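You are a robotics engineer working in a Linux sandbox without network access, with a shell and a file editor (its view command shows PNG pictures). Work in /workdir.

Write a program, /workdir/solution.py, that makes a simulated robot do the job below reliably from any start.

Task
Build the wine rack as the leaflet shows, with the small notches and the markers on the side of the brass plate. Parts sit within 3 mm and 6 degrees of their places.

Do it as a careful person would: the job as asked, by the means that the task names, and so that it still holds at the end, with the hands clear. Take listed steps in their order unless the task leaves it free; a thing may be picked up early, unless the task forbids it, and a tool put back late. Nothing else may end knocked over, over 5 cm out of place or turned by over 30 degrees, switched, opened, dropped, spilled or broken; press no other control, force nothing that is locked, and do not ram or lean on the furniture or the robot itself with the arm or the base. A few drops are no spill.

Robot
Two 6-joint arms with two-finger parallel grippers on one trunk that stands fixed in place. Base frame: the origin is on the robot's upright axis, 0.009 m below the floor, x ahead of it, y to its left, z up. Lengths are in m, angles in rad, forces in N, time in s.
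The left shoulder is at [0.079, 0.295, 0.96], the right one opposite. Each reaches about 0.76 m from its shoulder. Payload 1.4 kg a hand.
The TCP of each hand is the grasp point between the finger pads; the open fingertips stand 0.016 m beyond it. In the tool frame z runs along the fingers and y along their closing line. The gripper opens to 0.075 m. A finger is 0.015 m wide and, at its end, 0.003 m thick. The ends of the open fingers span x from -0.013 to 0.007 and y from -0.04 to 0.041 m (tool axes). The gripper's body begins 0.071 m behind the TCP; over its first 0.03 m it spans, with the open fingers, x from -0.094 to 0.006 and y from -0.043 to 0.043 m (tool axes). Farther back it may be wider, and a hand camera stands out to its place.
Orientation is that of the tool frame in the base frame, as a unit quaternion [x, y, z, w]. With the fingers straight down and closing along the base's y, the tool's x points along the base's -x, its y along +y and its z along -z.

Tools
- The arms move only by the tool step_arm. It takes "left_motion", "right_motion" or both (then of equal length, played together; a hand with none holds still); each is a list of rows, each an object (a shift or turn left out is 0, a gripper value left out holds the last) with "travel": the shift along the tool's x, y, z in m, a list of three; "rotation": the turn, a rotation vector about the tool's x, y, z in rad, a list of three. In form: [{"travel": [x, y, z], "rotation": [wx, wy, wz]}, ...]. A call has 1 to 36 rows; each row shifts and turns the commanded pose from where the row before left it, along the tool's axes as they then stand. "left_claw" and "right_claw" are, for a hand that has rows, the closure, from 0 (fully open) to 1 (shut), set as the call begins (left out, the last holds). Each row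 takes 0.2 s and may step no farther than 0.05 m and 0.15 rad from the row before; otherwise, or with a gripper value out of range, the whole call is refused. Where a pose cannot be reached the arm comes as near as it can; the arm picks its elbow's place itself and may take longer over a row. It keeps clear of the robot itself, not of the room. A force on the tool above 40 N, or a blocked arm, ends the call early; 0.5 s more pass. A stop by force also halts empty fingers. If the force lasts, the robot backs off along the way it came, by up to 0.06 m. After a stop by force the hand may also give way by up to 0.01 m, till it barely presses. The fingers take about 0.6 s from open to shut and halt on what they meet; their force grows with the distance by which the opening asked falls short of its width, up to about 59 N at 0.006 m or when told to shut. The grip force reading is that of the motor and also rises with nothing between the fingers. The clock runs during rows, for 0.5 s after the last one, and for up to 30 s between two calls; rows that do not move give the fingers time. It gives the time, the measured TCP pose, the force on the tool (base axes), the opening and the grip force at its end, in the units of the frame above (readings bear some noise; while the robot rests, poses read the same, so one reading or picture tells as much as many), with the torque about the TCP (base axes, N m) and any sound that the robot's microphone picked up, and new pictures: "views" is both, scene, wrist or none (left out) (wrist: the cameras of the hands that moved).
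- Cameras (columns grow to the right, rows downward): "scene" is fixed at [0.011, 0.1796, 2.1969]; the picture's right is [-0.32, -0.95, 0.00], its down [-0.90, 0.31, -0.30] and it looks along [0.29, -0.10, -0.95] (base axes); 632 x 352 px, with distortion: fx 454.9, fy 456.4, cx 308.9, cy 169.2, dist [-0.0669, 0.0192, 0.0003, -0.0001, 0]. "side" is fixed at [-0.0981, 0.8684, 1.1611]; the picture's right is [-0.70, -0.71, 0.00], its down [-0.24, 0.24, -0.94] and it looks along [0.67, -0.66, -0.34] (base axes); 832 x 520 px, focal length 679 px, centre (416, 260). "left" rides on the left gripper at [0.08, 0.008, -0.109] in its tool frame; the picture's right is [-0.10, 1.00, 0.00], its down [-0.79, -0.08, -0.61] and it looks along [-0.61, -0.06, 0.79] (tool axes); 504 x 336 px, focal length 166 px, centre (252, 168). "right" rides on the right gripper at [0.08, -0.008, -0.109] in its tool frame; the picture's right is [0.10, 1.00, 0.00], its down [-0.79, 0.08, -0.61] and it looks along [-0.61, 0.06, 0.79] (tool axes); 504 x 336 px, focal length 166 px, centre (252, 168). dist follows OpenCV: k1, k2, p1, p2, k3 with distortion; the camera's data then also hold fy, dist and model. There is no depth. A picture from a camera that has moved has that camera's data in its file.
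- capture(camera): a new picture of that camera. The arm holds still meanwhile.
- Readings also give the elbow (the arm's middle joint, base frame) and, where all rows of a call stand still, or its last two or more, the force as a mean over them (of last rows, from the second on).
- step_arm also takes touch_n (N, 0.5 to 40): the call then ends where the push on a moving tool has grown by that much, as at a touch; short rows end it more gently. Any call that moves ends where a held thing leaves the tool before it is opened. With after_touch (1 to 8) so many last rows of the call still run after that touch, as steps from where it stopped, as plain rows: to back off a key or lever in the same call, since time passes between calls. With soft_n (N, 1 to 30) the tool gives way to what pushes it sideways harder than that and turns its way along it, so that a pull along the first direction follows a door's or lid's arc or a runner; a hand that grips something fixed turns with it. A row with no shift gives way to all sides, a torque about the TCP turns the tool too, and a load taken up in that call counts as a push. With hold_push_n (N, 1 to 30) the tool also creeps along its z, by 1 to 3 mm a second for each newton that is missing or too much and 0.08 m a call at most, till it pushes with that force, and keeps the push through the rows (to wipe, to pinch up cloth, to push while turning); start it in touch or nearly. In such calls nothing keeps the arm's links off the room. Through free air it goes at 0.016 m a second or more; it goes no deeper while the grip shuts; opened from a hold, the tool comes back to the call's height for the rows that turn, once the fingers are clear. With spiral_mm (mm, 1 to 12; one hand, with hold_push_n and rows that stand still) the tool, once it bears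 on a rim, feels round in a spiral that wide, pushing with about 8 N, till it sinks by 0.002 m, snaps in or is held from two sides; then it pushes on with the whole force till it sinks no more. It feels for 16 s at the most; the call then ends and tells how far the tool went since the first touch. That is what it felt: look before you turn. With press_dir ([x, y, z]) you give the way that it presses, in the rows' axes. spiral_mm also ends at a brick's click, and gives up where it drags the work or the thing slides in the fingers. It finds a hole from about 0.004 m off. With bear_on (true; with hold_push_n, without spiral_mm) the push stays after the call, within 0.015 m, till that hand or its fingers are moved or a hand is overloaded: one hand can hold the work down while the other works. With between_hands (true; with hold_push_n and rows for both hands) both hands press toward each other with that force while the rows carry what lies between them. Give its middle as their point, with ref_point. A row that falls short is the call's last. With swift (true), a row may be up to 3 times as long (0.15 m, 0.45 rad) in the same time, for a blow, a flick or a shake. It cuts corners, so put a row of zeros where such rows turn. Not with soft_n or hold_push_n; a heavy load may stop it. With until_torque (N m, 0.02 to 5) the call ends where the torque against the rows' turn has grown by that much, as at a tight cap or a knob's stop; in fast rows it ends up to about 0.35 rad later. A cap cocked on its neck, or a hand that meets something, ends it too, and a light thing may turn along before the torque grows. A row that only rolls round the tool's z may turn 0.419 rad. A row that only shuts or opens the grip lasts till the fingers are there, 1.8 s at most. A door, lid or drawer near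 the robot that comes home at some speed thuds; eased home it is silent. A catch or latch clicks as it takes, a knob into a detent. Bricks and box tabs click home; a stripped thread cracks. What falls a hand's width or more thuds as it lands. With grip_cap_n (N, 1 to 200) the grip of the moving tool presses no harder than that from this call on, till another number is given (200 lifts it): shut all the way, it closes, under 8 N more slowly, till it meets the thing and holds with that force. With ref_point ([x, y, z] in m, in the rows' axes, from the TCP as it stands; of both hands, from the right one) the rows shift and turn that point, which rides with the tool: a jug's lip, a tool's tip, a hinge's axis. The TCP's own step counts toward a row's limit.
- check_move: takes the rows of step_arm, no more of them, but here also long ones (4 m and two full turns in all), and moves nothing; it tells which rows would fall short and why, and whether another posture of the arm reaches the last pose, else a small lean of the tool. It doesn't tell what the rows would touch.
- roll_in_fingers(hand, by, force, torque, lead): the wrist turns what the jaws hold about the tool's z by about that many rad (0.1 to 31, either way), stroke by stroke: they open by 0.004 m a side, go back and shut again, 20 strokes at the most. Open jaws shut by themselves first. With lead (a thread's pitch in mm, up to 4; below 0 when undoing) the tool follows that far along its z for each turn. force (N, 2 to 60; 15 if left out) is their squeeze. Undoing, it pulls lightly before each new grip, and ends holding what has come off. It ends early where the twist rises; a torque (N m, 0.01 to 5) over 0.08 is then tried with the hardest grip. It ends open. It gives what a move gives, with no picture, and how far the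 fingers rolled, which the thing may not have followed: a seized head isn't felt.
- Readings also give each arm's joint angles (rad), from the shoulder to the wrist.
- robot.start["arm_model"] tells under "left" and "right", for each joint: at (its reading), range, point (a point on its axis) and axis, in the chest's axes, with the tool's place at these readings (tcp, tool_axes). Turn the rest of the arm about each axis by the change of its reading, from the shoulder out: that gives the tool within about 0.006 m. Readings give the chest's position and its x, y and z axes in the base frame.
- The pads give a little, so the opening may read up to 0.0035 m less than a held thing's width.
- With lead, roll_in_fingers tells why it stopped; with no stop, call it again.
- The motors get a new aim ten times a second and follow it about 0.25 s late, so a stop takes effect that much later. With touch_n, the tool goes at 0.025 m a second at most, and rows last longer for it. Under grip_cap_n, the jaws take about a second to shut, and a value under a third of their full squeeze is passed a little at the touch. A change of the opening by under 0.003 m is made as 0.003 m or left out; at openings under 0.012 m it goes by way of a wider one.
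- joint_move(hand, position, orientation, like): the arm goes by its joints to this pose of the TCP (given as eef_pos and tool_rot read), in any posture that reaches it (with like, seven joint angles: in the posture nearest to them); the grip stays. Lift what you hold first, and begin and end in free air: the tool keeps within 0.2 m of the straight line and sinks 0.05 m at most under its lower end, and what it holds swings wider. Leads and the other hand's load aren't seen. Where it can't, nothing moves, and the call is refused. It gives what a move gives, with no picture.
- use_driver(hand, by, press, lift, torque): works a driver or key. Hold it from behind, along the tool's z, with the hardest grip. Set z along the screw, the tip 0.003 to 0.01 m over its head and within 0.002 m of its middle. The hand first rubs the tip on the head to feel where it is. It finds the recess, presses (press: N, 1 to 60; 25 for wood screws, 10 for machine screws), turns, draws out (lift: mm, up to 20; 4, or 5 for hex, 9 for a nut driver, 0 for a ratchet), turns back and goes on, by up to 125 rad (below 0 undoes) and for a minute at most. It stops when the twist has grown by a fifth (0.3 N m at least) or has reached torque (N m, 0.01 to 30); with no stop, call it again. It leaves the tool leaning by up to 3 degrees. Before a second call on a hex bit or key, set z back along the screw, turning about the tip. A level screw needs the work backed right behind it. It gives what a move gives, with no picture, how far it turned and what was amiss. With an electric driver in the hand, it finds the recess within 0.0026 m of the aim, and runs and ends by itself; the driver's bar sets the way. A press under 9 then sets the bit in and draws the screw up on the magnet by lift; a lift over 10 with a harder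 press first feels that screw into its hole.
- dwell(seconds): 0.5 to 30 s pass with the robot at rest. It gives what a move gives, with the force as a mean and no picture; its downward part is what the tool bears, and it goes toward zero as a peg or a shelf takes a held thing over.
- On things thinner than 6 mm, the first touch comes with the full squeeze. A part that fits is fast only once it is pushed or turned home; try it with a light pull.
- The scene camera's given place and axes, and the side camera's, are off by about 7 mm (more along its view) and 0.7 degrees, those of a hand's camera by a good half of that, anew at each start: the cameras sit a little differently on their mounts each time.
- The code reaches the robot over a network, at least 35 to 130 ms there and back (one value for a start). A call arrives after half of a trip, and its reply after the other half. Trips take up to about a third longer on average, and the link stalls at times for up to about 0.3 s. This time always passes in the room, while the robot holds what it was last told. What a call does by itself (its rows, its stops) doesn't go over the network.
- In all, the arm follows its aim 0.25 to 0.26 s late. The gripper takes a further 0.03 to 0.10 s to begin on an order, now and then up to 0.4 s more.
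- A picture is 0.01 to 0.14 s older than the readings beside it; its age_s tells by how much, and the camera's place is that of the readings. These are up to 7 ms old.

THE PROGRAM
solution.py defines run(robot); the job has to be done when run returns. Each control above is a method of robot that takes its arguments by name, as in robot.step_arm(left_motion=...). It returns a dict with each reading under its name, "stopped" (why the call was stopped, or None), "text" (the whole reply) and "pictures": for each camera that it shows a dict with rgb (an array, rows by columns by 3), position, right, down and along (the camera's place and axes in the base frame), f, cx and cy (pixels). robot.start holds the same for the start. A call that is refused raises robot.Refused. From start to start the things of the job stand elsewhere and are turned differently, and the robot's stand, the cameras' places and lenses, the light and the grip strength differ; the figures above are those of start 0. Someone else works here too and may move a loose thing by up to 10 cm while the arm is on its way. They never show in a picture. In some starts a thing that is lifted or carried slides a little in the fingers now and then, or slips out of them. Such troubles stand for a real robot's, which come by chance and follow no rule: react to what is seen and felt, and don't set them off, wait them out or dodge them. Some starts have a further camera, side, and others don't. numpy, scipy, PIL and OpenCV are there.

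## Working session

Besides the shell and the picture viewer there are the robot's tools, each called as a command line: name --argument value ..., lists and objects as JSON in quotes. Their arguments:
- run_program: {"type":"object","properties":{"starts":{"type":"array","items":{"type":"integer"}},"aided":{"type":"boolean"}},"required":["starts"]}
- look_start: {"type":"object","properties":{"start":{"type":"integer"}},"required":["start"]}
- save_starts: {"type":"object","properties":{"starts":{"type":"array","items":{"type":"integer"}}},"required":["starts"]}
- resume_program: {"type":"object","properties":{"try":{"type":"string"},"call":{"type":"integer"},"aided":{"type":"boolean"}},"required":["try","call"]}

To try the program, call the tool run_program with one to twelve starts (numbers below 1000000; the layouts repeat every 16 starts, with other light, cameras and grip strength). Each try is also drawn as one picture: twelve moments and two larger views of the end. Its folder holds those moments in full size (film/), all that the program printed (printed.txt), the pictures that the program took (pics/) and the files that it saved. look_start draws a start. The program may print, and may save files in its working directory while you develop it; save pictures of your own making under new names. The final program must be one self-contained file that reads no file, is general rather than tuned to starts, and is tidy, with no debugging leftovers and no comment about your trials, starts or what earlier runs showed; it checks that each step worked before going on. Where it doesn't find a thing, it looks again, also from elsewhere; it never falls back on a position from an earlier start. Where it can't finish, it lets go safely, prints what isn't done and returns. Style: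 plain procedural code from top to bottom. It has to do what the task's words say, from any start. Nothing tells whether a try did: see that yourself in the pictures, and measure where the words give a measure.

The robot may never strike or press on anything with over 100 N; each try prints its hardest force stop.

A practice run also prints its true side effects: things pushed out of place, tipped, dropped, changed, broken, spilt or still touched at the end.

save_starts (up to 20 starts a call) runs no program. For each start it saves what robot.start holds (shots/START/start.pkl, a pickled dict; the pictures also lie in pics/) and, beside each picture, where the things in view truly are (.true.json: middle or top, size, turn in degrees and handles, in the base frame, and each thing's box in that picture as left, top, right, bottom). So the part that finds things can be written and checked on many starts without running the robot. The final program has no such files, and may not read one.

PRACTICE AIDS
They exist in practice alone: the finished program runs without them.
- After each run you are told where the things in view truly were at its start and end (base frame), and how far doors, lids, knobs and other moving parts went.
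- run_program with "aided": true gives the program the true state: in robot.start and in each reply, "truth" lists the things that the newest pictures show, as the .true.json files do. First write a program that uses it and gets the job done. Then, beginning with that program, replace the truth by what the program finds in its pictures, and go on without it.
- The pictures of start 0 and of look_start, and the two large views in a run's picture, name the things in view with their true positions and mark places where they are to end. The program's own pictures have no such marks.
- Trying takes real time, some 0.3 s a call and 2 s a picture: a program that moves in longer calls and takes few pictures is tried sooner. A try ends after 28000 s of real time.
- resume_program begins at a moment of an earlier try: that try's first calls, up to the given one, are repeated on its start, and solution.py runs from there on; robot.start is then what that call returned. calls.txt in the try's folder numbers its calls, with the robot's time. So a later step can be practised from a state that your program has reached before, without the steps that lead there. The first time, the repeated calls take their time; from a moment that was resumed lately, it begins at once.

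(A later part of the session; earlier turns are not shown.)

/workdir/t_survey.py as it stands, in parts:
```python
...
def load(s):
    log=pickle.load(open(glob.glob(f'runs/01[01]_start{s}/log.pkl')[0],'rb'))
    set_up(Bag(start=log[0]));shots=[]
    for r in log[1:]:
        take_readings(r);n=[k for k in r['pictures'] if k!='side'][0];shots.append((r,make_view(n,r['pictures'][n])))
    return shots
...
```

```bash
cd /workdir && cat src/e_find.py src/z_debug.py; cat exp_survey.py; cat build.py
```

```text
# ---------------------------------------------------------------- finding things

def map_table(views):
    """Finds the rectangle of the table top."""
    xs, ys = np.arange(.05, 1.2, .01), np.arange(-.95, .95, .01)
    spots = lattice(xs, ys, (table_height(),))
    votes = 0
    for view in up_to_date(views):
        index = pixel_index(view, project(view, spots))
        votes = votes + (view.colours[TABLE][index] - .5) * ~view.hidden[index] * (1 if view.camera.parent else 3)
    mask = cv2.morphologyEx((votes > 0).reshape(len(xs), -1).astype(np.uint8), cv2.MORPH_OPEN, np.ones((3, 3), np.uint8))
    labels = cv2.connectedComponents(cv2.dilate(mask, np.ones((5, 5), np.uint8)))[1].ravel() * mask.ravel()
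    top = spots[labels == np.bincount(labels[labels > 0]).argmax(), :2]
    middle, size, angle = cv2.minAreaRect(top.astype(np.float32))
    world.table.edge = inv(where(world.table)) @ pose([*middle, 0], np.radians(angle) * Z), np.array(size) / 2


def table_margin(points):
    frame, half = where(world.table) @ world.table.edge[0], world.table.edge[1]
    return (half - abs((points - frame[:3, 3]) @ frame[:3, :2])).min(-1)


def table_spots(spacing, margin):
    spots = lattice(np.arange(.1, 1.1, spacing), np.arange(-.9, .9, spacing), (table_height(),))
    return spots[table_margin(spots) > margin]


def up_to_date(views):
    """Earlier views keep their place against the table when the estimate of the table shifts."""
    for view in views:
        view.frame = where(world.table) @ view.from_table
    return views


def resting_poses(thing, fallen):
    """The ways a thing can lie on the table, with its middle over the origin."""
    turns = [pose()]
    if fallen and thing.kind not in ('base', 'leaflet'):
        turns.append(turn(0, np.pi / 2))
    if fallen and thing.kind in MARKERS:
        turns += [turn(0, np.pi), turn(1, np.pi / 2)]
    corners = lattice(*zip(thing.shape.low, thing.shape.high))
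    return [pose(-np.r_[carry(way, corners).mean(0)[:2], carry(way, corners)[:, 2].min()]) @ way for way in turns]


def unexplained(view, colour):
    """For each pixel, how much it speaks for a thing of that colour that has not been found yet."""
    mask = view.hidden.astype(np.uint8)
    for thing in found_things():
        points = carry(where(thing), thing.shape.edges[:, :3])
        points = points[(points - view.frame[:3, 3]) @ view.frame[:3, 2] > .015]
        if len(points) and thing.shape.colour == colour:
            cv2.fillConvexPoly(mask, cv2.convexHull(np.round(project(view, points)).astype(np.int32)), 1)
    gain = (1.2 * view.colours[colour] - view.colours[TABLE] - .2) * (mask == 0)
    return gain, np.where(mask, .3 * ~view.hidden, 1)


def evidence(views, maps, points):
    total, count = 0, .3
    for view, (gain, weight) in zip(views, maps):
        index = pixel_index(view, project(view, points))
        total, count = total + gain[index], count + weight[index]
    return total / count


def best_cover(shape, rest, seeds, views, maps):
    """The pose near some seed points at which the shape's colour fills it and ends around it."""
    ring = np.clip(1.3 * turn(2, np.arange(16) * np.pi / 8)[:, :3, 0], -1, 1)
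    ring *= carry(rest, shape.edges[:, :3]).max(0) + .014
    swing = .9 if shape.colour == PAPER else np.pi
    guesses = np.c_[seeds[world.random.integers(len(seeds), size=3000)], world.random.uniform(-swing, swing, 3000)]
    for step in np.array([3, 2, 1.5, 1, .5, .3]) * (.004 + .04 * shape.high[1]):
        frames = pose(guesses[:, :3], guesses[:, 3:] * Z)
        inside = carry(frames @ rest, shape.inside)
        merits = np.where(table_margin(inside) > 0, evidence(views, maps, inside), -1).mean(1)
        merits -= .7 * np.maximum(evidence(views, maps, carry(frames, ring)) + .1, 0).mean(1)
        leaders = guesses[np.argsort(-merits)[:20]]
        scatter = world.random.normal(size=(400, 4)) * step * [1, 1, 0, .5 / norm(shape.high)]
        guesses = np.vstack([leaders, np.repeat(leaders, 20, 0) + scatter])
    return merits.max(), frames[merits.argmax()]


def detect(thing, views, fallen=False):
    """Seeks a thing all over the table by its colour, and accepts it where its edges show too."""
    maps = [unexplained(view, thing.shape.colour) for view in up_to_date(views)]
    spots = table_spots(.005 + .04 * thing.shape.high[1], .004)
    for attempt in range(5):
        trials = []
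        for rest in resting_poses(thing, fallen):
            hints = evidence(views, maps, spots + carry(rest, thing.shape.inside).mean(0))
            if hints.max() <= .15:
                continue
            merit, frame = best_cover(thing.shape, rest, spots[hints > max(.15, .3 * hints.max())], views, maps)
            quarters = (0, 1, 2, 3) if thing.kind in MARKERS else (0, 2)
            for quarter in quarters[:len(quarters) // 2 if rest[2, 2] > .9 else None] if merit > .1 else ():
                assume(thing, world.table, frame @ turn(2, quarter * np.pi / 2) @ rest, .5)
                polish(thing, views)
                trials.append((edge_support(thing, views), merit, where(thing)))
        thing.found = False
        if not trials:
            break
        support, merit, frame = max(trials, key=lambda trial: trial[0] + .3 * trial[1])
        debug('detect', thing.kind, support, merit, to_six(frame))  #D
        if support > .52 - .25 * merit:
            assume(thing, world.table, frame, .5)
            break
        spots = spots[norm(spots - carry(frame, thing.shape.middle) * [1, 1, 0] - table_height() * Z, axis=1) > .03]
    return thing.found


def polish(thing, views):
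    """Slides and turns a thing on the table till its edges fit all the views."""
    for tolerances in ((3, 2, 1.5), (1.2, 1, .8)):
        outlines = [outline(view, [thing]) for view in views]
        candidates = np.concatenate([edge_candidates(view, lines) for view, lines in zip(views, outlines)], 1)
        pivot, motion = pose(where(thing)[:3, 3]), np.zeros(6)
        slopes = np.vstack([lines.slopes for lines in outlines]) @ adjoint(pivot) * [1, 1, 0, 0, 0, 1]
        for tolerance in tolerances:
            offsets, trust = nearest_edges(candidates, slopes @ motion, tolerance)
            weighted = slopes.T * trust * np.concatenate([lines.weights for lines in outlines])
            motion = np.linalg.solve(weighted @ slopes + np.diag(np.repeat([1e4, 10], 3)), weighted @ offsets)
        thing.local = inv(where(world.table)) @ pivot @ from_six(motion) @ inv(pivot) @ where(thing)


def edge_support(thing, views):
    """The share of a thing's edges that the views show where they should be."""
    support, total = 0, 2
    for view in up_to_date(views):
        lines = outline(view, [thing])
        weights = lines.weights * (.3 + .7 * lines.rim)
        support, total = support + edge_presence(view, lines) @ weights, total + weights.sum()
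    return support / total


def sort_rails(views):
    """The three rails that fit small notches best are the neck rails."""
    rails, leanings = [part for part in world.parts if part.kind in RAILS], []
    for rail in rails:
        supports = []
        for kind in RAILS:
            rail.shape = world.shapes[kind]
            supports.append(edge_support(rail, views) if rail.found else 0)
        leanings.append(supports[1] - supports[0])
    debug('rails', np.sort(leanings))  #D
    for rank, index in enumerate(np.argsort(leanings)):
        rails[index].kind = list(RAILS)[rank // 3]
        rails[index].shape = world.shapes[rails[index].kind]


def plate_spots(side):
    """Points where the brass plate would be on one long edge of the base."""
    return carry(where(world.base), lattice(np.linspace(-.028, .028, 15), (side * .1,), (.007, .011, .015)))


def visible_pixels(view, points, normal):
    """How many pixels a square centimetre of surface at each point fills."""
    rays = points - view.frame[:3, 3]
    clear = (cast(found_things(), view.frame[:3, 3], rays)[0] > .999) & ~view.hidden[pixel_index(view, project(view, points))]
    return clear * 1e-4 * view.focal ** 2 * np.maximum(-rays @ normal, 0) / norm(rays, axis=1) ** 3


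def brass_votes(view):
    """Pixels that speak for the plate being on the base's -y side, less those that speak for +y."""
    votes = 0
    for side in (-1, 1):
        spots = plate_spots(side)
        tint = tints(view.image)[pixel_index(view, project(view, spots))] - view.camera.table_tint
        brassy = np.clip((-.08 - tint[:, 0] - tint[:, 1]) / .15, -1, 1)
        votes -= side * 8 * (brassy * visible_pixels(view, spots, side * where(world.base)[:3, 1])).mean()
    return votes


def study(shots):
    """Works out from the readings and views of a look round where the things are and how the arms err."""
    views = [view for reply, view in shots]
    balance_colours(views)

    def go_through():
        for reply, view in shots:
            take_readings(reply)
            observe(view)

    def expected_outline(reply, view):
        take_readings(reply)
        view.hidden = hidden_by_robot(view)
        return sum(outline(view, [thing]).weights.sum() ** .5 for thing in found_things())

    def detect_all(views):
        forget_certainty()
        map_table(views)
        for thing in world.things:
            thing.found = False
        for thing in world.things:
            if not detect(thing, views) and thing.kind in RAILS:
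                thing.shape = world.shapes[next(kind for kind in RAILS if kind != thing.kind)]
                detect(thing, views)

    for thing in world.things:
        thing.found = False
    take_readings(shots[0][0])
    observe(views[0])
    detect_all(views[:1])
    shots = shots[:1] + sorted(shots[1:], key=lambda shot: -expected_outline(*shot))
    go_through()
    sort_rails(views)
    go_through()
    detect_all(views)
    sort_rails(views)
    go_through()
    sort_rails(views)


import pickle, time as _time
np.set_printoptions(precision=4, suppress=True, linewidth=170)
DBG = Bag(lines=[], loud=False, pics=[], n=0, draw=False)
def debug(*a):
    s = ' '.join(f'{x:.4g}' if isinstance(x, (float, np.floating)) else str(x) for x in a)
    DBG.lines.append(f'[{DBG.n}] ' + s)
    if DBG.loud: print(s)
def tag(t): return t.kind.split()[0][:4] + str([i for i, x in enumerate(world.things) if x is t][0])
def drawn(view, z=2):
    up_to_date([view])
    im = view.image.clip(0, 255).astype(np.uint8)[..., ::-1].copy()
    e = cv2.morphologyEx(view.hidden.astype(np.uint8), cv2.MORPH_GRADIENT, np.ones((2, 2), np.uint8)) > 0
    im[e] = (0, 255, 255)
    im = cv2.resize(im, None, fx=z, fy=z, interpolation=cv2.INTER_CUBIC)
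    if found_things():
        o = outline(view, found_things())
        for u, s in zip(o.pixels, o.rim): cv2.circle(im, tuple(np.round(((u + .5) * z - .5) * 16).astype(int).tolist()), 8, (0, 255, 0) if s else (255, 0, 255), -1, cv2.LINE_AA, 4)
    if world.table.edge is not None:
        f, h = world.table.edge; f = where(world.table) @ f; f[2, 3] = 0; c = carry(f, CORNERS[[0, 1, 3, 2, 0]] * [*h, 0]) + table_height() * Z
        for a, b in zip(c, c[1:]):
            for u in project(view, np.linspace(a, b, 60)): cv2.circle(im, tuple(np.clip(u * z, -99, 9999).astype(int).tolist()), 1, (0, 0, 255), -1)
    return im
def debug_observe(view, things, attempt, odds, doubts, wrong):
    if wrong.any(): debug('  doubt', attempt, [f'{tag(t)} o{o:.0f} s{t.shown:.0f} m{t.match:.2f} t{t.tinted:.2f}' for t, o, w in zip(things, odds, wrong) if w])
import pickle
PARK=(40,.19,.07,10)
SURVEY=[(30,.30,.03,20,0,0),(5,.42,.05,35,0,15),(0,.30,0,5,-10,-60),(-35,.40,.03,30,0,0),(-50,.29,0,5,15,50)]
def play(robot,arm,q,**kw):
    q0=angles_for(arm.shoulder,arm.command)[0]
    for n in range(1,37):
        T=chain(arm.shoulder,np.linspace(q0,q,n+1))[6];s=to_six(inv(T[:-1])@T[1:])
        if norm(s[:,:3],axis=1).max()<.04 and norm(s[:,3:],axis=1).max()<.13: break
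    rows=[dict(travel=r[:3].tolist(),rotation=r[3:].tolist()) for r in s]+[dict(travel=[0,0,0])]*2
    arm.command=T[-1]
    return robot.step_arm(**{arm.name+'_motion':rows},**kw)
def run(robot):
    arms=[Bag(name=n,side=s,shoulder=pose([.06,.3*s,.96])) for n,s in(('left',1),('right',-1))]
    log=[robot.start]
    for a in arms:
        a.command=chain(a.shoulder,motor_angles(a,robot.start))[6]
    play(robot,arms[0],posture(arms[0],*PARK))
    log.append(play(robot,arms[1],posture(arms[1],*PARK),views='scene'))
    for a in arms:
        for s in SURVEY: log.append(play(robot,a,posture(a,*s),views='wrist'))
        play(robot,a,posture(a,*PARK))
    print([r['stopped'] for r in log[1:] if r['stopped']])
    pickle.dump(log,open('log.pkl','wb'))
"""python3 build.py [final] -> solution.py ; always writes lib.py (debug version)"""
import sys,glob
fs=sorted(glob.glob('/workdir/src/*.py'))
full=''.join(open(f).read() for f in fs)
open('/workdir/lib.py','w').write(full)
if 'final' in sys.argv:
    full=''.join(l for f in fs if '/z_' not in f for l in open(f) if not l.rstrip().endswith('#D'))
for a in sys.argv[1:]:
    if a.endswith('.py'): full+=open(a).read()
open('/workdir/solution.py','w').write(full)
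```

```bash
cd /workdir && cat src/f_plan.py
```

```text
# ---------------------------------------------------------------- planning

FAR = .04


def rack_slots():
    """Each part's place on the base, in the leaflet's steps. The brass plate is on the base's -y side."""
    steps = []
    for level, marker in enumerate(MARKERS):
        foot = BASE_HEIGHT + level * (RAIL_HEIGHT + POST_HEIGHT)
        top = foot + RAIL_HEIGHT
        steps.append([('neck rail', pose([0, -PEG_Y, foot])), ('bottle rail', pose([0, PEG_Y, foot]))])
        steps.append([(marker, pose([0, -PEG_Y, top + MARKER_ROOF - MARKER_HEIGHT]))])
        if level < 2:
            steps.append([('post', pose(corner * [PEG_X, PEG_Y, 0] + top * Z)) for corner in CORNERS])
        else:
            steps.append([('top bar', pose([x, 0, top], np.pi / 2 * Z)) for x in (-PEG_X, PEG_X)])
    return [Bag(step=number, kind=kind, local=local) for number, step in enumerate(steps) for kind, local in step]


def symmetries(kind):
    count = 24 if kind in ('post', 'base') else 2
    return turn(2, np.arange(count) * 2 * np.pi / count)


def grasps_of(kind):
    """The ways to hold a part. Only those with a finite mounting cost can press it home."""
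    grasps = []

    def add(spot, tilts, width, mounting=(1, 0), extra=0, spin=0, back=0):
        for tilt in tilts:
            local = pose(spot, spin * Z) @ turn(1, np.pi - np.radians(tilt)) @ pose(-back * Z)
            cost = .4 * (tilt / 45) ** 2 if mounting[0] <= tilt <= mounting[1] else np.inf
            grasps.append(Bag(local=local, width=width, extra=extra, mounting=cost))

    if kind == 'base':
        add((0, 0, .009), range(0, 56, 5), 2 * PEG_RADIUS, back=.011)
    elif kind == 'post':
        add((0, 0, .04), range(-48, 65, 8), .024, (-48, 56))
        add((0, 0, .035), (-90, -70, 75, 90), .024, back=.006)
    elif kind in MARKERS:
        add((0, 0, .021), range(-48, 49, 8), .0305, (-48, 40))
    elif kind in RAILS:
        add((0, 0, .028), range(-48, 49, 8), .024, (-48, 32))
        add((-.095, 0, .028), range(0, 49, 12), .024, extra=1)
    else:
        add((0, 0, .01), range(-48, 41, 8), .024, (-48, 32), back=.009)
        add((-.06, 0, .01), range(0, 41, 10), .024, extra=1, back=.009)
    return grasps


def blocks_of(placed):
    """Blocks for pairs of shape and pose: each one's pose, half sizes and rounding."""
    blocks = [(frame @ local, size) for shape, frame in placed for local, size in shape.blocks]
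    return np.reshape([block[0] for block in blocks], (-1, 4, 4)), np.reshape([block[1] for block in blocks], (-1, 4))


def obstacles(*ignored):
    placed = [(thing.shape, where(thing)) for thing in found_things() if not any(thing is other for other in ignored)]
    return blocks_of(placed + [(Bag(blocks=[SHELF]), np.eye(4))])


def clearance(balls, blocks):
    """The least gap between each set of balls and the blocks, FAR at the most."""
    frames, sizes = blocks
    flat, middles = balls.reshape(-1, 4), frames[:, :3, 3]
    gaps = np.full(len(flat), FAR)
    extents = (abs(frames[:, :3, :3]) * sizes[:, None, :3]).sum(2) + sizes[:, 3:] + FAR
    lows, highs = (flat[:, :3] - flat[:, 3:]).T.copy(), (flat[:, :3] + flat[:, 3:]).T.copy()
    for frame, size, low, high in zip(frames, sizes, middles - extents, middles + extents):
        near = np.flatnonzero((lows[1] < high[1]) & (highs[1] > low[1]) & (lows[2] < high[2]))
        near = near[(lows[0, near] < high[0]) & (highs[0, near] > low[0])]
        beyond = abs((flat[near, :3] - frame[:3, 3]) @ frame[:3, :3]) - size[:3]
        aside = np.hypot(*np.maximum(beyond[:, :2], 0).T) + np.minimum(beyond[:, :2].max(1), 0) - size[3]
        distance = np.hypot(np.maximum(aside, 0), np.maximum(beyond[:, 2], 0))
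        distance += np.minimum(np.maximum(aside, beyond[:, 2]), 0)
        gaps[near] = np.minimum(gaps[near], distance - flat[near, 3])
    return gaps.reshape(balls.shape[:-1]).min(-1)


def ball_gap(balls, others):
    centres, more = balls[..., :3], np.swapaxes(others, -1, -2)
    squares = (centres ** 2).sum(-1, keepdims=True) + (more[..., :3, :] ** 2).sum(-2, keepdims=True)
    gaps = np.sqrt(abs(squares - 2 * centres @ more[..., :3, :])) - balls[..., 3:] - more[..., 3:, :]
    return gaps.min((-1, -2))


def strain(arm, tools):
    """Joint angles for tool poses, and a cost that grows toward the arm's limits and is infinite beyond."""
    angles, slack = angles_for(arm.parent.local, tools)
    margin = np.minimum(angles - arm.local[0] - LOWEST, HIGHEST - angles + arm.local[0]).min(-1)
    costs = .012 / np.maximum(slack, 1e-3) + .06 / np.maximum(margin, 1e-3) + .3 * (angles[..., 4] / 1.1) ** 4
    return angles, np.where((slack > .003) & (margin > .07), costs, np.inf)


def tool_costs(arm, tools, opening, blocks, lift):
    """The cost of bringing the open hand down to each tool pose from a little above it."""
    angles, costs = strain(arm, tools)
    costs = np.maximum(costs, strain(arm, raised(tools, lift))[1] / 2).ravel()
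    usable = np.flatnonzero(np.isfinite(costs))
    for some in np.array_split(usable, len(usable) // 3000 + 1):
        pieces = arm_balls(chain(arm.parent.local, angles.reshape(-1, 6)[some]), opening)
        balls = np.concatenate(pieces[1:], -2)
        floor = (balls[..., 2] - 1.2 * balls[..., 3]).min(-1) - table_height()
        gap = np.minimum(clearance(balls * [1, 1, 1, 1.15], blocks), ball_gap(pieces[-1], np.concatenate(pieces[:2], -2)))
        costs[some] += np.where((gap > .002) & (floor > 0), .006 / np.maximum(gap, .002), np.inf)
    return costs.reshape(tools.shape[:-2])


def holds_at(part, frames, blocks, mounting=False):
    """For each pose of a part, each arm and each grasp: the least cost, and the tool's pose for it."""
    grasps = grasps_of(part.kind)
    tools = frames[:, None, None] @ (symmetries(part.kind) @ np.array([grasp.local for grasp in grasps])[:, None])
    costs = np.stack([tool_costs(arm, tools, approach_opening(grasps[0]), blocks, .03 if mounting else .06)
                      for arm in world.arms], 1)
    tools = np.take_along_axis(tools[:, None], costs.argmin(-1)[..., None, None, None], 3)[:, :, :, 0]
    return costs.min(-1) + [grasp.mounting if mounting else grasp.extra for grasp in grasps], tools


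def approach_opening(grasp):
    return grasp.width + .018


def free_places(part, rest, count):
    """Poses on the table with room around them, outside what is kept free."""
    spots = table_spots(.01, .04)
    reach = np.min([norm(spots[:, :2] - arm.shoulder[:2, 3], axis=1) for arm in world.arms], 0)
    spots = spots[(reach < .6) & (spots[:, 0] > .22)]
    frames = pose(spots[world.random.integers(len(spots), size=25 * count)],
                  world.random.uniform(0, 2 * np.pi, (25 * count, 1)) * Z) @ rest
    balls = carry_balls(frames, part.shape.balls[::2])
    room = np.minimum(clearance(balls, obstacles(part)), clearance(balls, world.reserved))
    return frames[(room > .03) & (table_margin(balls[..., :3]).min(1) > .025)][:count]


def slot_frames(slots, base):
    return base @ np.array([slot.local for slot in slots])


def plan_move(part, slots, rack, must_rest=False):
    """The first move of the cheapest way to bring a part to one of the slots, by way of the table if need be."""
    blocks, grasps = obstacles(part), grasps_of(part.kind)
    start, start_tools = holds_at(part, where(part)[None], blocks)
    goal, goal_tools = holds_at(part, slot_frames(slots, world.site), rack, True)
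    onward, tools, resting = goal, goal_tools, must_rest or (start + goal).min() > 5
    if resting:
        rests = [pose()] + ([] if is_upright(part) else [pose(-where(part)[:3, 3] * [1, 1, 0] - table_height() * Z) @ where(part)])
        places = np.concatenate([free_places(part, rest, 120 if part.kind == 'post' else 500) for rest in rests])
        between, between_tools = holds_at(part, places, blocks)
        remaining = goal.min(0)
        for stop in range(3):
            from_place = 2.5 + (between + remaining).min((1, 2))
            remaining = np.minimum(remaining, (between + from_place[:, None, None]).min(0, initial=np.inf))
        from_place = np.minimum(from_place, 20 if must_rest else np.inf) + 2 * norm(places[:, :3, 3] - where(part)[:3, 3], axis=1)
        detour = between + from_place[:, None, None]
        resting = must_rest or (start + detour).min(initial=np.inf) < (start + goal).min()
        if resting:
            onward, tools = detour, between_tools
    costs = start + onward
    if not np.isfinite(costs).any():
        return None
    place, arm, grasp = np.unravel_index(costs.argmin(), costs.shape)
    return Bag(part=part, arm=world.arms[arm], grasp=grasps[grasp], pick=start_tools[0, arm, grasp],
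               drop=tools[place, arm, grasp], slot=None if resting else slots[place], cost=costs.min())


def is_upright(thing):
    return where(thing)[2, 2] > .9


def rack_before(slot, base):
    """The blocks of the rack as it stands when that slot's step begins."""
    return blocks_of([(world.base.shape, base)] + [(world.shapes[other.kind], base @ other.local)
                                                   for other in world.slots if other.step < slot.step])


def slot_costs(slot, sites):
    """For each pose of the base, the least cost of mounting that slot's part."""
    grasps = [grasp for grasp in grasps_of(slot.kind) if np.isfinite(grasp.mounting)]
    tools = slot.local @ symmetries(slot.kind)[:, None] @ np.array([grasp.local for grasp in grasps])
    hand = np.vstack(hand_balls(approach_opening(grasps[0]))) * [1, 1, 1, 1.15]
    gaps = clearance(carry_balls(tools, hand), rack_before(slot, np.eye(4)))
    fixed = (.006 / np.maximum(gaps, .002) + [grasp.mounting for grasp in grasps])[gaps > .003]
    supply = np.mean([where(part)[1, 3] for part in world.parts if part.kind == slot.kind and part.found] or [0])
    costs = []
    for arm in world.arms:
        placed = sites[:, None] @ tools[gaps > .003]
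        effort = np.maximum(strain(arm, placed)[1], strain(arm, raised(placed, .04))[1] / 2)
        costs.append((effort + fixed).min(1) + (.6 if slot.kind in RAILS and supply * arm.side < -.1 else 0))
    return np.min(costs, 0)


def slide_path(first, last, count):
    shares = np.linspace(0, 1, count)[:, None]
    swing = heading(inv(first) @ last)[..., None, None]
    return pose(shares * (last - first)[..., None, :3, 3]) @ first @ pose(rotation=shares * swing * Z)


def choose_site():
    """Where the base should stand: every slot in easy reach, and few parts in the way."""
    base = where(world.base)
    grid = lattice(np.arange(.3, .58, .015), np.arange(-.2, .21, .025), np.radians(np.arange(-90, 91, 7.5)))
    sites = np.concatenate([base[None], pose(np.c_[grid[:, :2], np.full(len(grid), base[2, 3])], (grid[:, 2:] + heading(base)) * Z)])
    sites = sites[table_margin(carry(sites, CORNERS * world.base.shape.high)).min(1) > 0]
    fixed = blocks_of([(Bag(blocks=[SHELF]), pose(.03 * X - .05 * Z))]
                      + [(thing.shape, where(thing)) for thing in found_things() if thing.kind == 'leaflet'])
    paths = slide_path(base, sites, 7)
    gaps = clearance(carry_balls(paths, world.base.shape.balls[::8]), fixed)
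    clear = gaps.min(1) >= np.minimum(gaps[:, 0] - .002, .015)
    sites, backs = sites[clear], inv(paths[clear])
    totals = 2 * norm(sites[:, :3, 3] - base[:3, 3], axis=1) + .3 * abs(heading(inv(base) @ sites))
    for part in world.parts:
        if part.found:
            points = carry(backs, carry(where(part), np.outer(np.linspace(-1, 1, 5), X) * part.shape.high))
            totals += .35 * ((abs(points[..., :2]) - world.base.shape.high[:2]).max(-1).min((1, 2)) < .03)
    for slot in world.slots[::-1]:
        totals += .25 * slot_costs(slot, sites) ** 2
        best = np.argsort(totals)[:max(100, len(sites) // 2)]
        sites, totals = sites[best], totals[best]
    debug('site', to_six(base), to_six(sites[0]), totals[0], np.round([slot_costs(slot, sites[:1])[0] for slot in world.slots], 1))  #D
    return sites[0]


def plan_slide(path, blocks):
    """The pegs and grasps by which the two hands can draw the base farthest along a path."""
    grasps = grasps_of('base')
    local = (pose(CORNERS * [PEG_X, PEG_Y, 0] + BASE_HEIGHT * Z)[:, None, None] @ symmetries('base')[:, None]
             @ np.array([grasp.local for grasp in grasps])).reshape(4, -1, 4, 4)
    options = []
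    for arm in world.arms:
        costs = np.maximum.accumulate(tool_costs(arm, path[:, None, None] @ local, .035, blocks, .05))
        worth = np.minimum(costs, 20).sum(0)
        options.append([Bag(peg=peg, local=local[peg, index], cost=worth[peg, index],
                            steps=np.isfinite(costs[:, peg, index]).sum(),
                            balls=carry_balls(local[peg, index], np.vstack(hand_balls(.035)[2:])))
                        for peg in range(4) for index in np.argsort(worth[peg])[:12]])
    pairs = [(left, right) for left in options[0] for right in options[1]
             if left.peg != right.peg and ball_gap(left.balls, right.balls) > .035]
    return min(pairs, key=lambda pair: pair[0].cost + pair[1].cost - 40 * min(pair[0].steps, pair[1].steps), default=None)


def other_arm(arm):
    return world.arms[arm.side > 0]


def route_gaps(arm, angles, opening):
    """The least gap that the arm, with what it holds, leaves to anything at each set of joint angles."""
    frames, held, other = chain(arm.parent.local, angles), held_by(arm), other_arm(arm)
    pieces = arm_balls(frames, opening)
    outlying = np.concatenate([pieces[-1]] + ([carry_balls(frames[6] @ held.local, held.shape.balls)] if held else []), -2)
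    balls = np.concatenate(pieces[1:-1] + [outlying], -2)
    bulky = np.vstack([piece[piece[:, 3] > .012] for piece in arm_balls(link_frames(other), other.opening)])
    return np.min([clearance(balls, obstacles(held)), (balls[..., 2] - balls[..., 3]).min(-1) - table_height(),
                   ball_gap(balls[..., ::3, :], bulky) - .03,
                   ball_gap(outlying[..., 3::3, :], np.concatenate(pieces[:2], -2)) + .01], 0)


def plan_route(arm, goal, opening):
    """Joint angles to pass through on a short way to the goal that keeps clear of everything."""
    ends = np.array([true_angles(arm), goal])
    tools, end_gaps = chain(arm.parent.local, ends)[6], route_gaps(arm, ends, opening)
    inward = unit((arm.shoulder[:3, 3] - tools[:, :3, 3]) * [1, 1, 0])
    rises, pulls = world.random.random((2, 1500, 2, 1)) ** 2
    shifts = .3 * rises * Z + .25 * pulls ** 2 * inward + world.random.normal(size=(1500, 2, 3)) * .03 * pulls
    vias, costs = strain(arm, pose(shifts) @ tools)
    vias = vias[np.isfinite(costs).all(1)]
    middles = vias.mean(1) + world.random.random((len(vias), 1)) ** 3 * [0, -.9, 0, .6, 0, 0]
    routes = np.stack([0 * middles + ends[0], vias[:, 0], np.clip(middles, LOWEST + .15, HIGHEST - .15), vias[:, 1], 0 * middles + goal], 1)
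    routes = np.concatenate([np.linspace(*ends, 5)[None], routes])
    lengths = norm(np.diff(routes, axis=1) * [.4, .4, .3, .15, .1, .05], axis=2).sum(1)
    best, best_cost = None, np.inf
    for batch in np.split(np.argsort(lengths), [1, 30, 100, 200, 400, 700, 1000]):
        batch = batch[world.random.permutation(len(batch))[:30]]
        if not len(batch) or lengths[batch].min() > best_cost:
            break
        angles = np.concatenate([np.linspace(routes[batch, leg], routes[batch, leg + 1], 11, axis=1)[:, 1:] for leg in range(4)], 1)
        from_ends = norm(chain(arm.parent.local, angles)[6][..., None, :3, 3] - tools[:, :3, 3], axis=-1)
        wanted = np.minimum((end_gaps - .002 + .15 * from_ends).min(-1), .03)
        lack = np.maximum(wanted - route_gaps(arm, angles, opening), 0).max(1)
        costs = np.where(lack < .012, lengths[batch] + 25 * lack, np.inf)
        if costs.min() < best_cost:
            best, best_cost = routes[batch[costs.argmin()]], costs.min()
    return best
```

View /workdir/start0/pics/000_side.png

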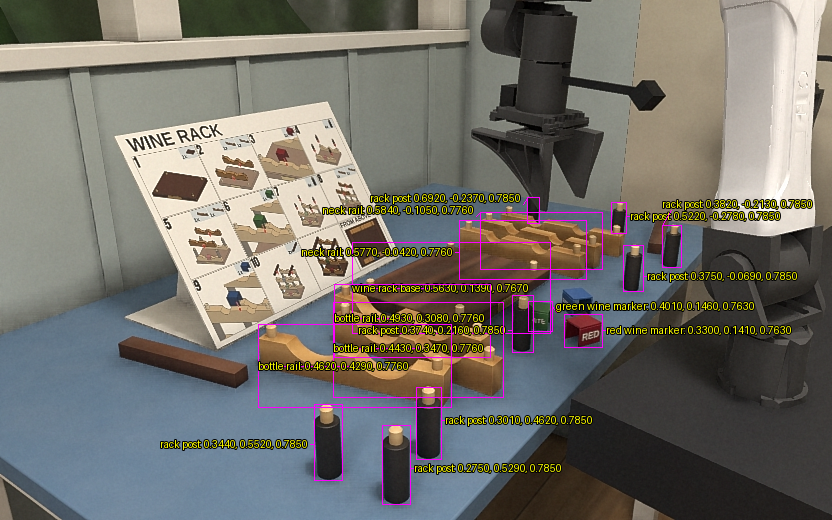

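```bash
cd /workdir && cat t_survey.py t_col.py t_site.py; ls v | head -80; ls runs; cat ed.py sh.py
```

```text
import os;os.environ['OMP_NUM_THREADS']=os.environ['OPENBLAS_NUM_THREADS']='1'
import sys,glob,time
from lib import *
from mont import mont
from lay import truth
cv2.setNumThreads(1)
KIND={'wine rack base':'base','bottle rail':'bottle rail','neck rail':'neck rail','rack post':'post','red wine marker':'red marker','green wine marker':'green marker'}
def load(s):
    log=pickle.load(open(glob.glob(f'runs/01[01]_start{s}/log.pkl')[0],'rb'))
    set_up(Bag(start=log[0]));shots=[]
    for r in log[1:]:
        take_readings(r);n=[k for k in r['pictures'] if k!='side'][0];shots.append((r,make_view(n,r['pictures'][n])))
    return shots
def score(s,shots):
    E=[];up_to_date([v for r,v in shots])
    for t in truth(s):
        c=[where(x)[:3,3]-[*t['centre'][:2],t['foot_top_z'][0]] for x in found_things() if x.kind==KIND[t['name']]]
        E.append(min(c,key=norm) if c else np.ones(3))
    E=np.array(E)*1000;m=np.median(E,0)
    yaw=[round((np.degrees(heading(where(x)))-t['yaw']+90)%180-90) for t in truth(s) for x in found_things() if x.kind==KIND[t['name']] and x.kind in MARKERS]
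    b=[t for t in truth(s) if 'base' in t['name']][0];br=np.array([brass_votes(v) for r,v in shots])*np.sign(np.cos(heading(where(world.base))-np.radians(b['yaw'])))
    f,h=world.table.edge;f=f@turn(2,0 if h[0]<h[1] else np.pi/2);f=f if f[0,0]>0 else f@turn(2,np.pi);lf=to_six(inv(f)@where(world.things[1]))[[0,1,5]].round(3)
    return f'leaf {lf} yaw {yaw} brass {br.sum():.0f} {br.min():.0f} missing {[t.kind for t in world.things if not t.found]} med {m.round(1)} max {norm(E-m,axis=1).max():.1f}'
if __name__=='__main__':
  for s in map(int,sys.argv[1:]):
    DBG.loud=len(sys.argv)==2;DBG.lines=[]
    shots=load(s);t=time.time();study(shots);print(s,f'{time.time()-t:.0f}s',score(s,shots),[l for l in DBG.lines if 'rails' in l][-1][26:42],sum('doubt' in l for l in DBG.lines),flush=True)
    open(f'v/survey{s}.txt','w').write('\n'.join(DBG.lines))
    mont([drawn(v) for r,v in shots],f'v/s{s}.png',3,.6)
    world.robot=None;pickle.dump((vars(world),shots),open(f'v/world{s}.pkl','wb'))
from t_survey import *
def restore(s):
    w,shots=pickle.load(open(f'v/world{s}.pkl','rb'));vars(world).clear();vars(world).update(w);return shots
if __name__=='__main__':
  D=[]
  for s in range(16,32):
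    shots=restore(s)
    for r,v in shots:
        px=world.random.uniform(0,v.size,(12000,2)).astype(int);px=px[~v.hidden[px[:,1],px[:,0]]];L=[]
        for d in [(0,0),(1.5,0),(-1.5,0),(0,1.5),(0,-1.5)]:
            ray=np.c_[(px+d-v.centre)/v.focal,np.ones(len(px))]@v.frame[:3,:3].T;t,c=cast(found_things(),v.frame[:3,3],ray)
            k=(table_height()-v.frame[2,3])/ray[:,2];m=table_margin(v.frame[:3,3]+ray*k[:,None]);c[(c==0)&(k>0)&(m>.02)]=TABLE;c[(c==0)&(k>0)&(m>-.05)]=-1;L.append(c)
        L=np.array(L);ok=(L==L[0]).all(0)&(L[0]>=0)&((L[0]>1)|(world.random.random(len(px))<.1));t=(tints(cv2.GaussianBlur(v.image,(0,0),.5))-v.camera.table_tint)[px[:,1],px[:,0]]
        D.append(np.c_[L[0],t,np.full(len(px),s),np.full(len(px),v.camera.parent is None),v.colours[:,px[:,1],px[:,0]].T][ok])
    print(s,[c.table_tint.round(2) for c in world.cameras.values()])
  D=np.vstack(D);np.save('v/col.npy',D)
  for c in range(10):
    d=D[D[:,0]==c];print(c,len(d),np.percentile(d[:,1:4],[5,50,95],axis=0).T.round(2).tolist(),d[:,6:].mean(0).round(2))
  ims=[]
  cols=[(128,128,128),(255,200,100),(0,160,255),(150,230,255),(30,60,130),(0,0,0),(0,0,255),(0,200,0),(255,0,0),(255,0,255)]
  for f in [lambda d:(d[:,1]*300+200,d[:,2]*300+350),lambda d:((d[:,1]-d[:,2])*200+250,-d[:,3]*180+220)]:
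    im=np.full((600,700,3),255,np.uint8)
    for c in [0,9,1,2,3,4,5,6,7,8]:
        d=D[D[:,0]==c];d=d[world.random.integers(len(d),size=6000)];x,y=f(d);im[np.clip(y,0,599).astype(int),np.clip(x,0,699).astype(int)]=cols[c]
    ims.append(im)
  mont(ims,'v/a.png',2)
from t_col import *
def prep(s):
    shots=restore(s);world.slots,world.reserved=rack_slots(),blocks_of([])
    if sum(brass_votes(v) for v in up_to_date([v for r,v in shots]))<0: world.base.local=world.base.local@turn(2,np.pi)
def top(extra=[]):
    im=np.full((330,560,3),255,np.uint8);uv=lambda p:np.int32(np.c_[280-p[:,1]*370,345-p[:,0]*370])
    f,h=world.table.edge;cv2.polylines(im,[uv(carry(where(world.table)@f,CORNERS[[0,1,3,2]]*[*h,0]))],True,(200,150,100))
    cols=[(128,128,128),(255,200,100),(0,160,255),(150,230,255),(30,60,130),(0,0,0),(0,0,255),(0,200,0),(255,0,0),(200,200,200)]
    for t in found_things(): cv2.fillConvexPoly(im,cv2.convexHull(uv(carry(where(t),t.shape.edges[:,:3]))),cols[t.shape.colour])
    for f in extra: cv2.polylines(im,[uv(carry(f,CORNERS[[0,1,3,2]]*[.13,.1,0]))],False,(255,0,255),2)
    for a in world.arms: cv2.circle(im,tuple(uv(a.shoulder[None,:3,3])[0].tolist()),int(.49*370),(0,200,0))
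    return im
if __name__=='__main__':
  ims=[]
  for s in range(16,32):
    prep(s);t=time.time();S=choose_site();print(s,f'{time.time()-t:.0f}s',S[:2,3],np.degrees(heading(S)).round(),DBG.lines[-1].split(']')[-2]);ims.append(top([S]))
  mont(ims,'v/a.png',4,.85)
a.png
b.png
ba0.png
ba12.png
ba15.png
ba5.png
col.npy
leaf.png
lefts.png
o1.txt
o2.txt
s16.png
s17.png
s18.png
s19.png
s20.png
s21.png
s22.png
s23.png
s24.png
s25.png
s26.png
s27.png
s28.png
s29.png
s30.png
s31.png
scenes0.png
scenes1.png
sides.png
survey16.txt
survey17.txt
survey18.txt
survey19.txt
survey20.txt
survey21.txt
survey22.txt
survey23.txt
survey24.txt
survey25.txt
survey26.txt
survey27.txt
survey28.txt
survey29.txt
survey30.txt
survey31.txt
world16.pkl
world17.pkl
world18.pkl
world19.pkl
world20.pkl
world21.pkl
world22.pkl
world23.pkl
world24.pkl
world25.pkl
world26.pkl
world27.pkl
world28.pkl
world29.pkl
world30.pkl
world31.pkl
002_start10
003_start0
005_start6
006_start0
006_start12
006_start15
006_start5
007_start0
008_start1
008_start2
009_start1
009_start2
010_start16
010_start17
010_start18
010_start19
010_start20
010_start21
010_start22
010_start23
011_start24
011_start25
011_start26
011_start27
011_start28
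011_start29
011_start30
011_start31
"""edit helper: ed(old,new) finds the one src file containing old"""
import glob
def ed(old,new):
    hits=[(f,open(f).read()) for f in sorted(glob.glob('/workdir/src/*.py'))];n=sum(s.count(old) for f,s in hits)
    if n!=1: print('EDIT FAILED',n,repr(old[:70]));return
    for f,s in hits:
        if old in s: open(f,'w').write(s.replace(old,new))
def fn(new):
    """replace the top-level function(s) of the same name"""
    import re
    for part in re.split(r'\n\n\n(?=def )',new.strip('\n')):
        name=re.match(r'def (\w+)',part).group(1)
        for f in sorted(glob.glob('/workdir/src/*.py')):
            s=open(f).read();m=re.search(r'^def '+name+r'\(.*?(?=\n\n\n|\n?\Z)',s,re.S|re.M)
            if m: open(f,'w').write(s[:m.start()]+part+s[m.end():]);last=(f,part);break
        else:
            f,p=last;s=open(f).read();open(f,'w').write(s.replace(p,p+'\n\n\n'+part));last=(f,part);print('added',name)
def rm(*names):
    import re
    for name in names:
        for f in sorted(glob.glob('/workdir/src/*.py')):
            s=open(f).read();m=re.search(r'^def '+name+r'\(.*?(\n\n\n|\Z)',s,re.S|re.M)
            if m: open(f,'w').write((s[:m.start()]+s[m.end():]).rstrip('\n')+'\n')
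"""python3 sh.py name... : show functions"""
import sys,re,glob
s=''.join(open(f).read() for f in sorted(glob.glob('/workdir/src/*.py')))
for n in sys.argv[1:]: print(re.search(r'^def '+n+r'\(.*?(?=\n\n\n|\n?\Z)',s,re.S|re.M).group(0)+'\n')
```

```bash
cd /workdir && ls runs/010_start16 runs/010_start16/pics | head -40; head -c 900 runs/010_start16/calls.txt; du -sh runs/010_start16; python3 -c "
import pickle
l=pickle.load(open('runs/010_start16/log.pkl','rb'))
print(l[3].keys()); print(l[3]['text'][:1200]); print(l[3]['truth'][:2])"; cat mont.py; ls dev old
```

```text
runs/010_start16:
calls.txt
film
film.png
log.pkl
pics
printed.txt
solution.py

runs/010_start16/pics:
000_left.json
000_left.png
000_right.json
000_right.png
000_scene.json
000_scene.png
000_side.json
000_side.png
002_scene.json
002_scene.png
003_left.json
003_left.png
004_left.json
004_left.png
005_left.json
005_left.png
007_left.json
007_left.png
008_left.json
008_left.png
011_right.json
011_right.png
012_right.json
012_right.png
013_right.json
013_right.png
015_right.json
015_right.png
016_right.json
016_right.png
1 2.6 s step_arm
2 5.8 s step_arm
3 7.5 s step_arm
4 9.7 s step_arm
5 13.1 s step_arm
6 15.5 s step_arm
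7 17.9 s step_arm
8 21.4 s step_arm
9 23.1 s step_arm
10 25.3 s step_arm
11 28.7 s step_arm
12 31.1 s step_arm
13 33.5 s step_arm
14 36.8 s step_arm
17M	runs/010_start16
dict_keys(['stopped', 'text', 'time_s', 'left_eef_pos', 'left_tool_rot', 'left_contact_force', 'left_mean force', 'left_wrist_torque', 'left_width', 'left_finger_force', 'left_joint angles', 'left_elbow', 'right_eef_pos', 'right_tool_rot', 'right_contact_force', 'right_mean force', 'right_wrist_torque', 'right_width', 'right_finger_force', 'right_joint angles', 'right_elbow', "left joints allow a turn about the tool's z of", 'chest position', 'chest axes', 'truth', 'pictures'])
time_s: 9.7
left_eef_pos: [0.4693, 0.3372, 1.0069]
left_tool_rot: [-0.164, 0.943, -0.021, 0.29]
left_contact_force: [-5.8, 0.6, -2.9]
left_mean force: [-5.44, -0.4, -3.08]
left_wrist_torque: [0.07, 0.1, -0.02]
left_width: 0.075
left_finger_force: 0.0
left_joint angles: [-0.119, 0.154, 0.0, 1.62, 0.777, 1.56, 0.229]
left_elbow: [0.12, 0.307, 1.2209]
right_eef_pos: [0.2094, -0.4246, 1.0318]
right_tool_rot: [0.344, 0.934, -0.034, 0.086]
right_contact_force: [2.4, 0.7, 3.0]
right_mean force: [2.26, -0.95, 2.4]
right_wrist_torque: [-0.08, -0.04, -0.08]
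right_width: 0.075
right_finger_force: 0.1
right_joint angles: [-0.691, -0.272, 0.0, 1.836, 1.395, 1.578, 0.014]
right_elbow: [0.0209, -0.2671, 1.2141]
left joints allow a turn about the tool's z of: [2.269, -1.745]
chest position: [-0.0, 0.0001, 0.96]
chest axes: [[1.0, 0.0, 0.0], [0.0, 1.0, 0.0], [0.0, 0.0, 1.0]]
[{'name': 'wine rack base', 'centre': [0.563, 0.139, 0.748], 'size': [0.26, 0.2, 0.036], 'yaw': -81.0, 'tilt': 0, 'foot_top_z': [0.73, 0.766]}, {'name': 'bottle rail', 'centre': [0.493, 0.308, 0.757], 'size': [0.24, 0.024, 0.054], 'yaw': 9.0, 'tilt': 0, 'foot_top_z': [0.73, 0.784]}]
import sys,cv2,numpy as np,glob
def mont(files,out,cols=3,scale=1):
    ims=[]
    for f in files:
        im=cv2.imread(f) if isinstance(f,str) else f
        if scale!=1: im=cv2.resize(im,None,fx=scale,fy=scale,interpolation=cv2.INTER_CUBIC if scale>1 else cv2.INTER_AREA)
        if isinstance(f,str): cv2.putText(im,f.split('/')[-1][:-4],(3,14),0,0.5,(0,255,255),1)
        ims.append(im)
    h,w=ims[0].shape[:2]
    ims=[cv2.resize(i,(w,h)) for i in ims]
    while len(ims)%cols: ims.append(np.zeros_like(ims[0]))
    cv2.imwrite(out,np.vstack([np.hstack(ims[i:i+cols]) for i in range(0,len(ims),cols)]))
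if __name__=='__main__': mont(sys.argv[4:],sys.argv[1],int(sys.argv[2]),float(sys.argv[3]))
dev:
basic.py
kin.py
vis0.py

old:
a1.py
a2.py
ba0.txt
ba12.txt
ba15.txt
ba5.txt
boxpnp.py
col.pkl
col0.py
col1.py
col2.py
k0.py
```

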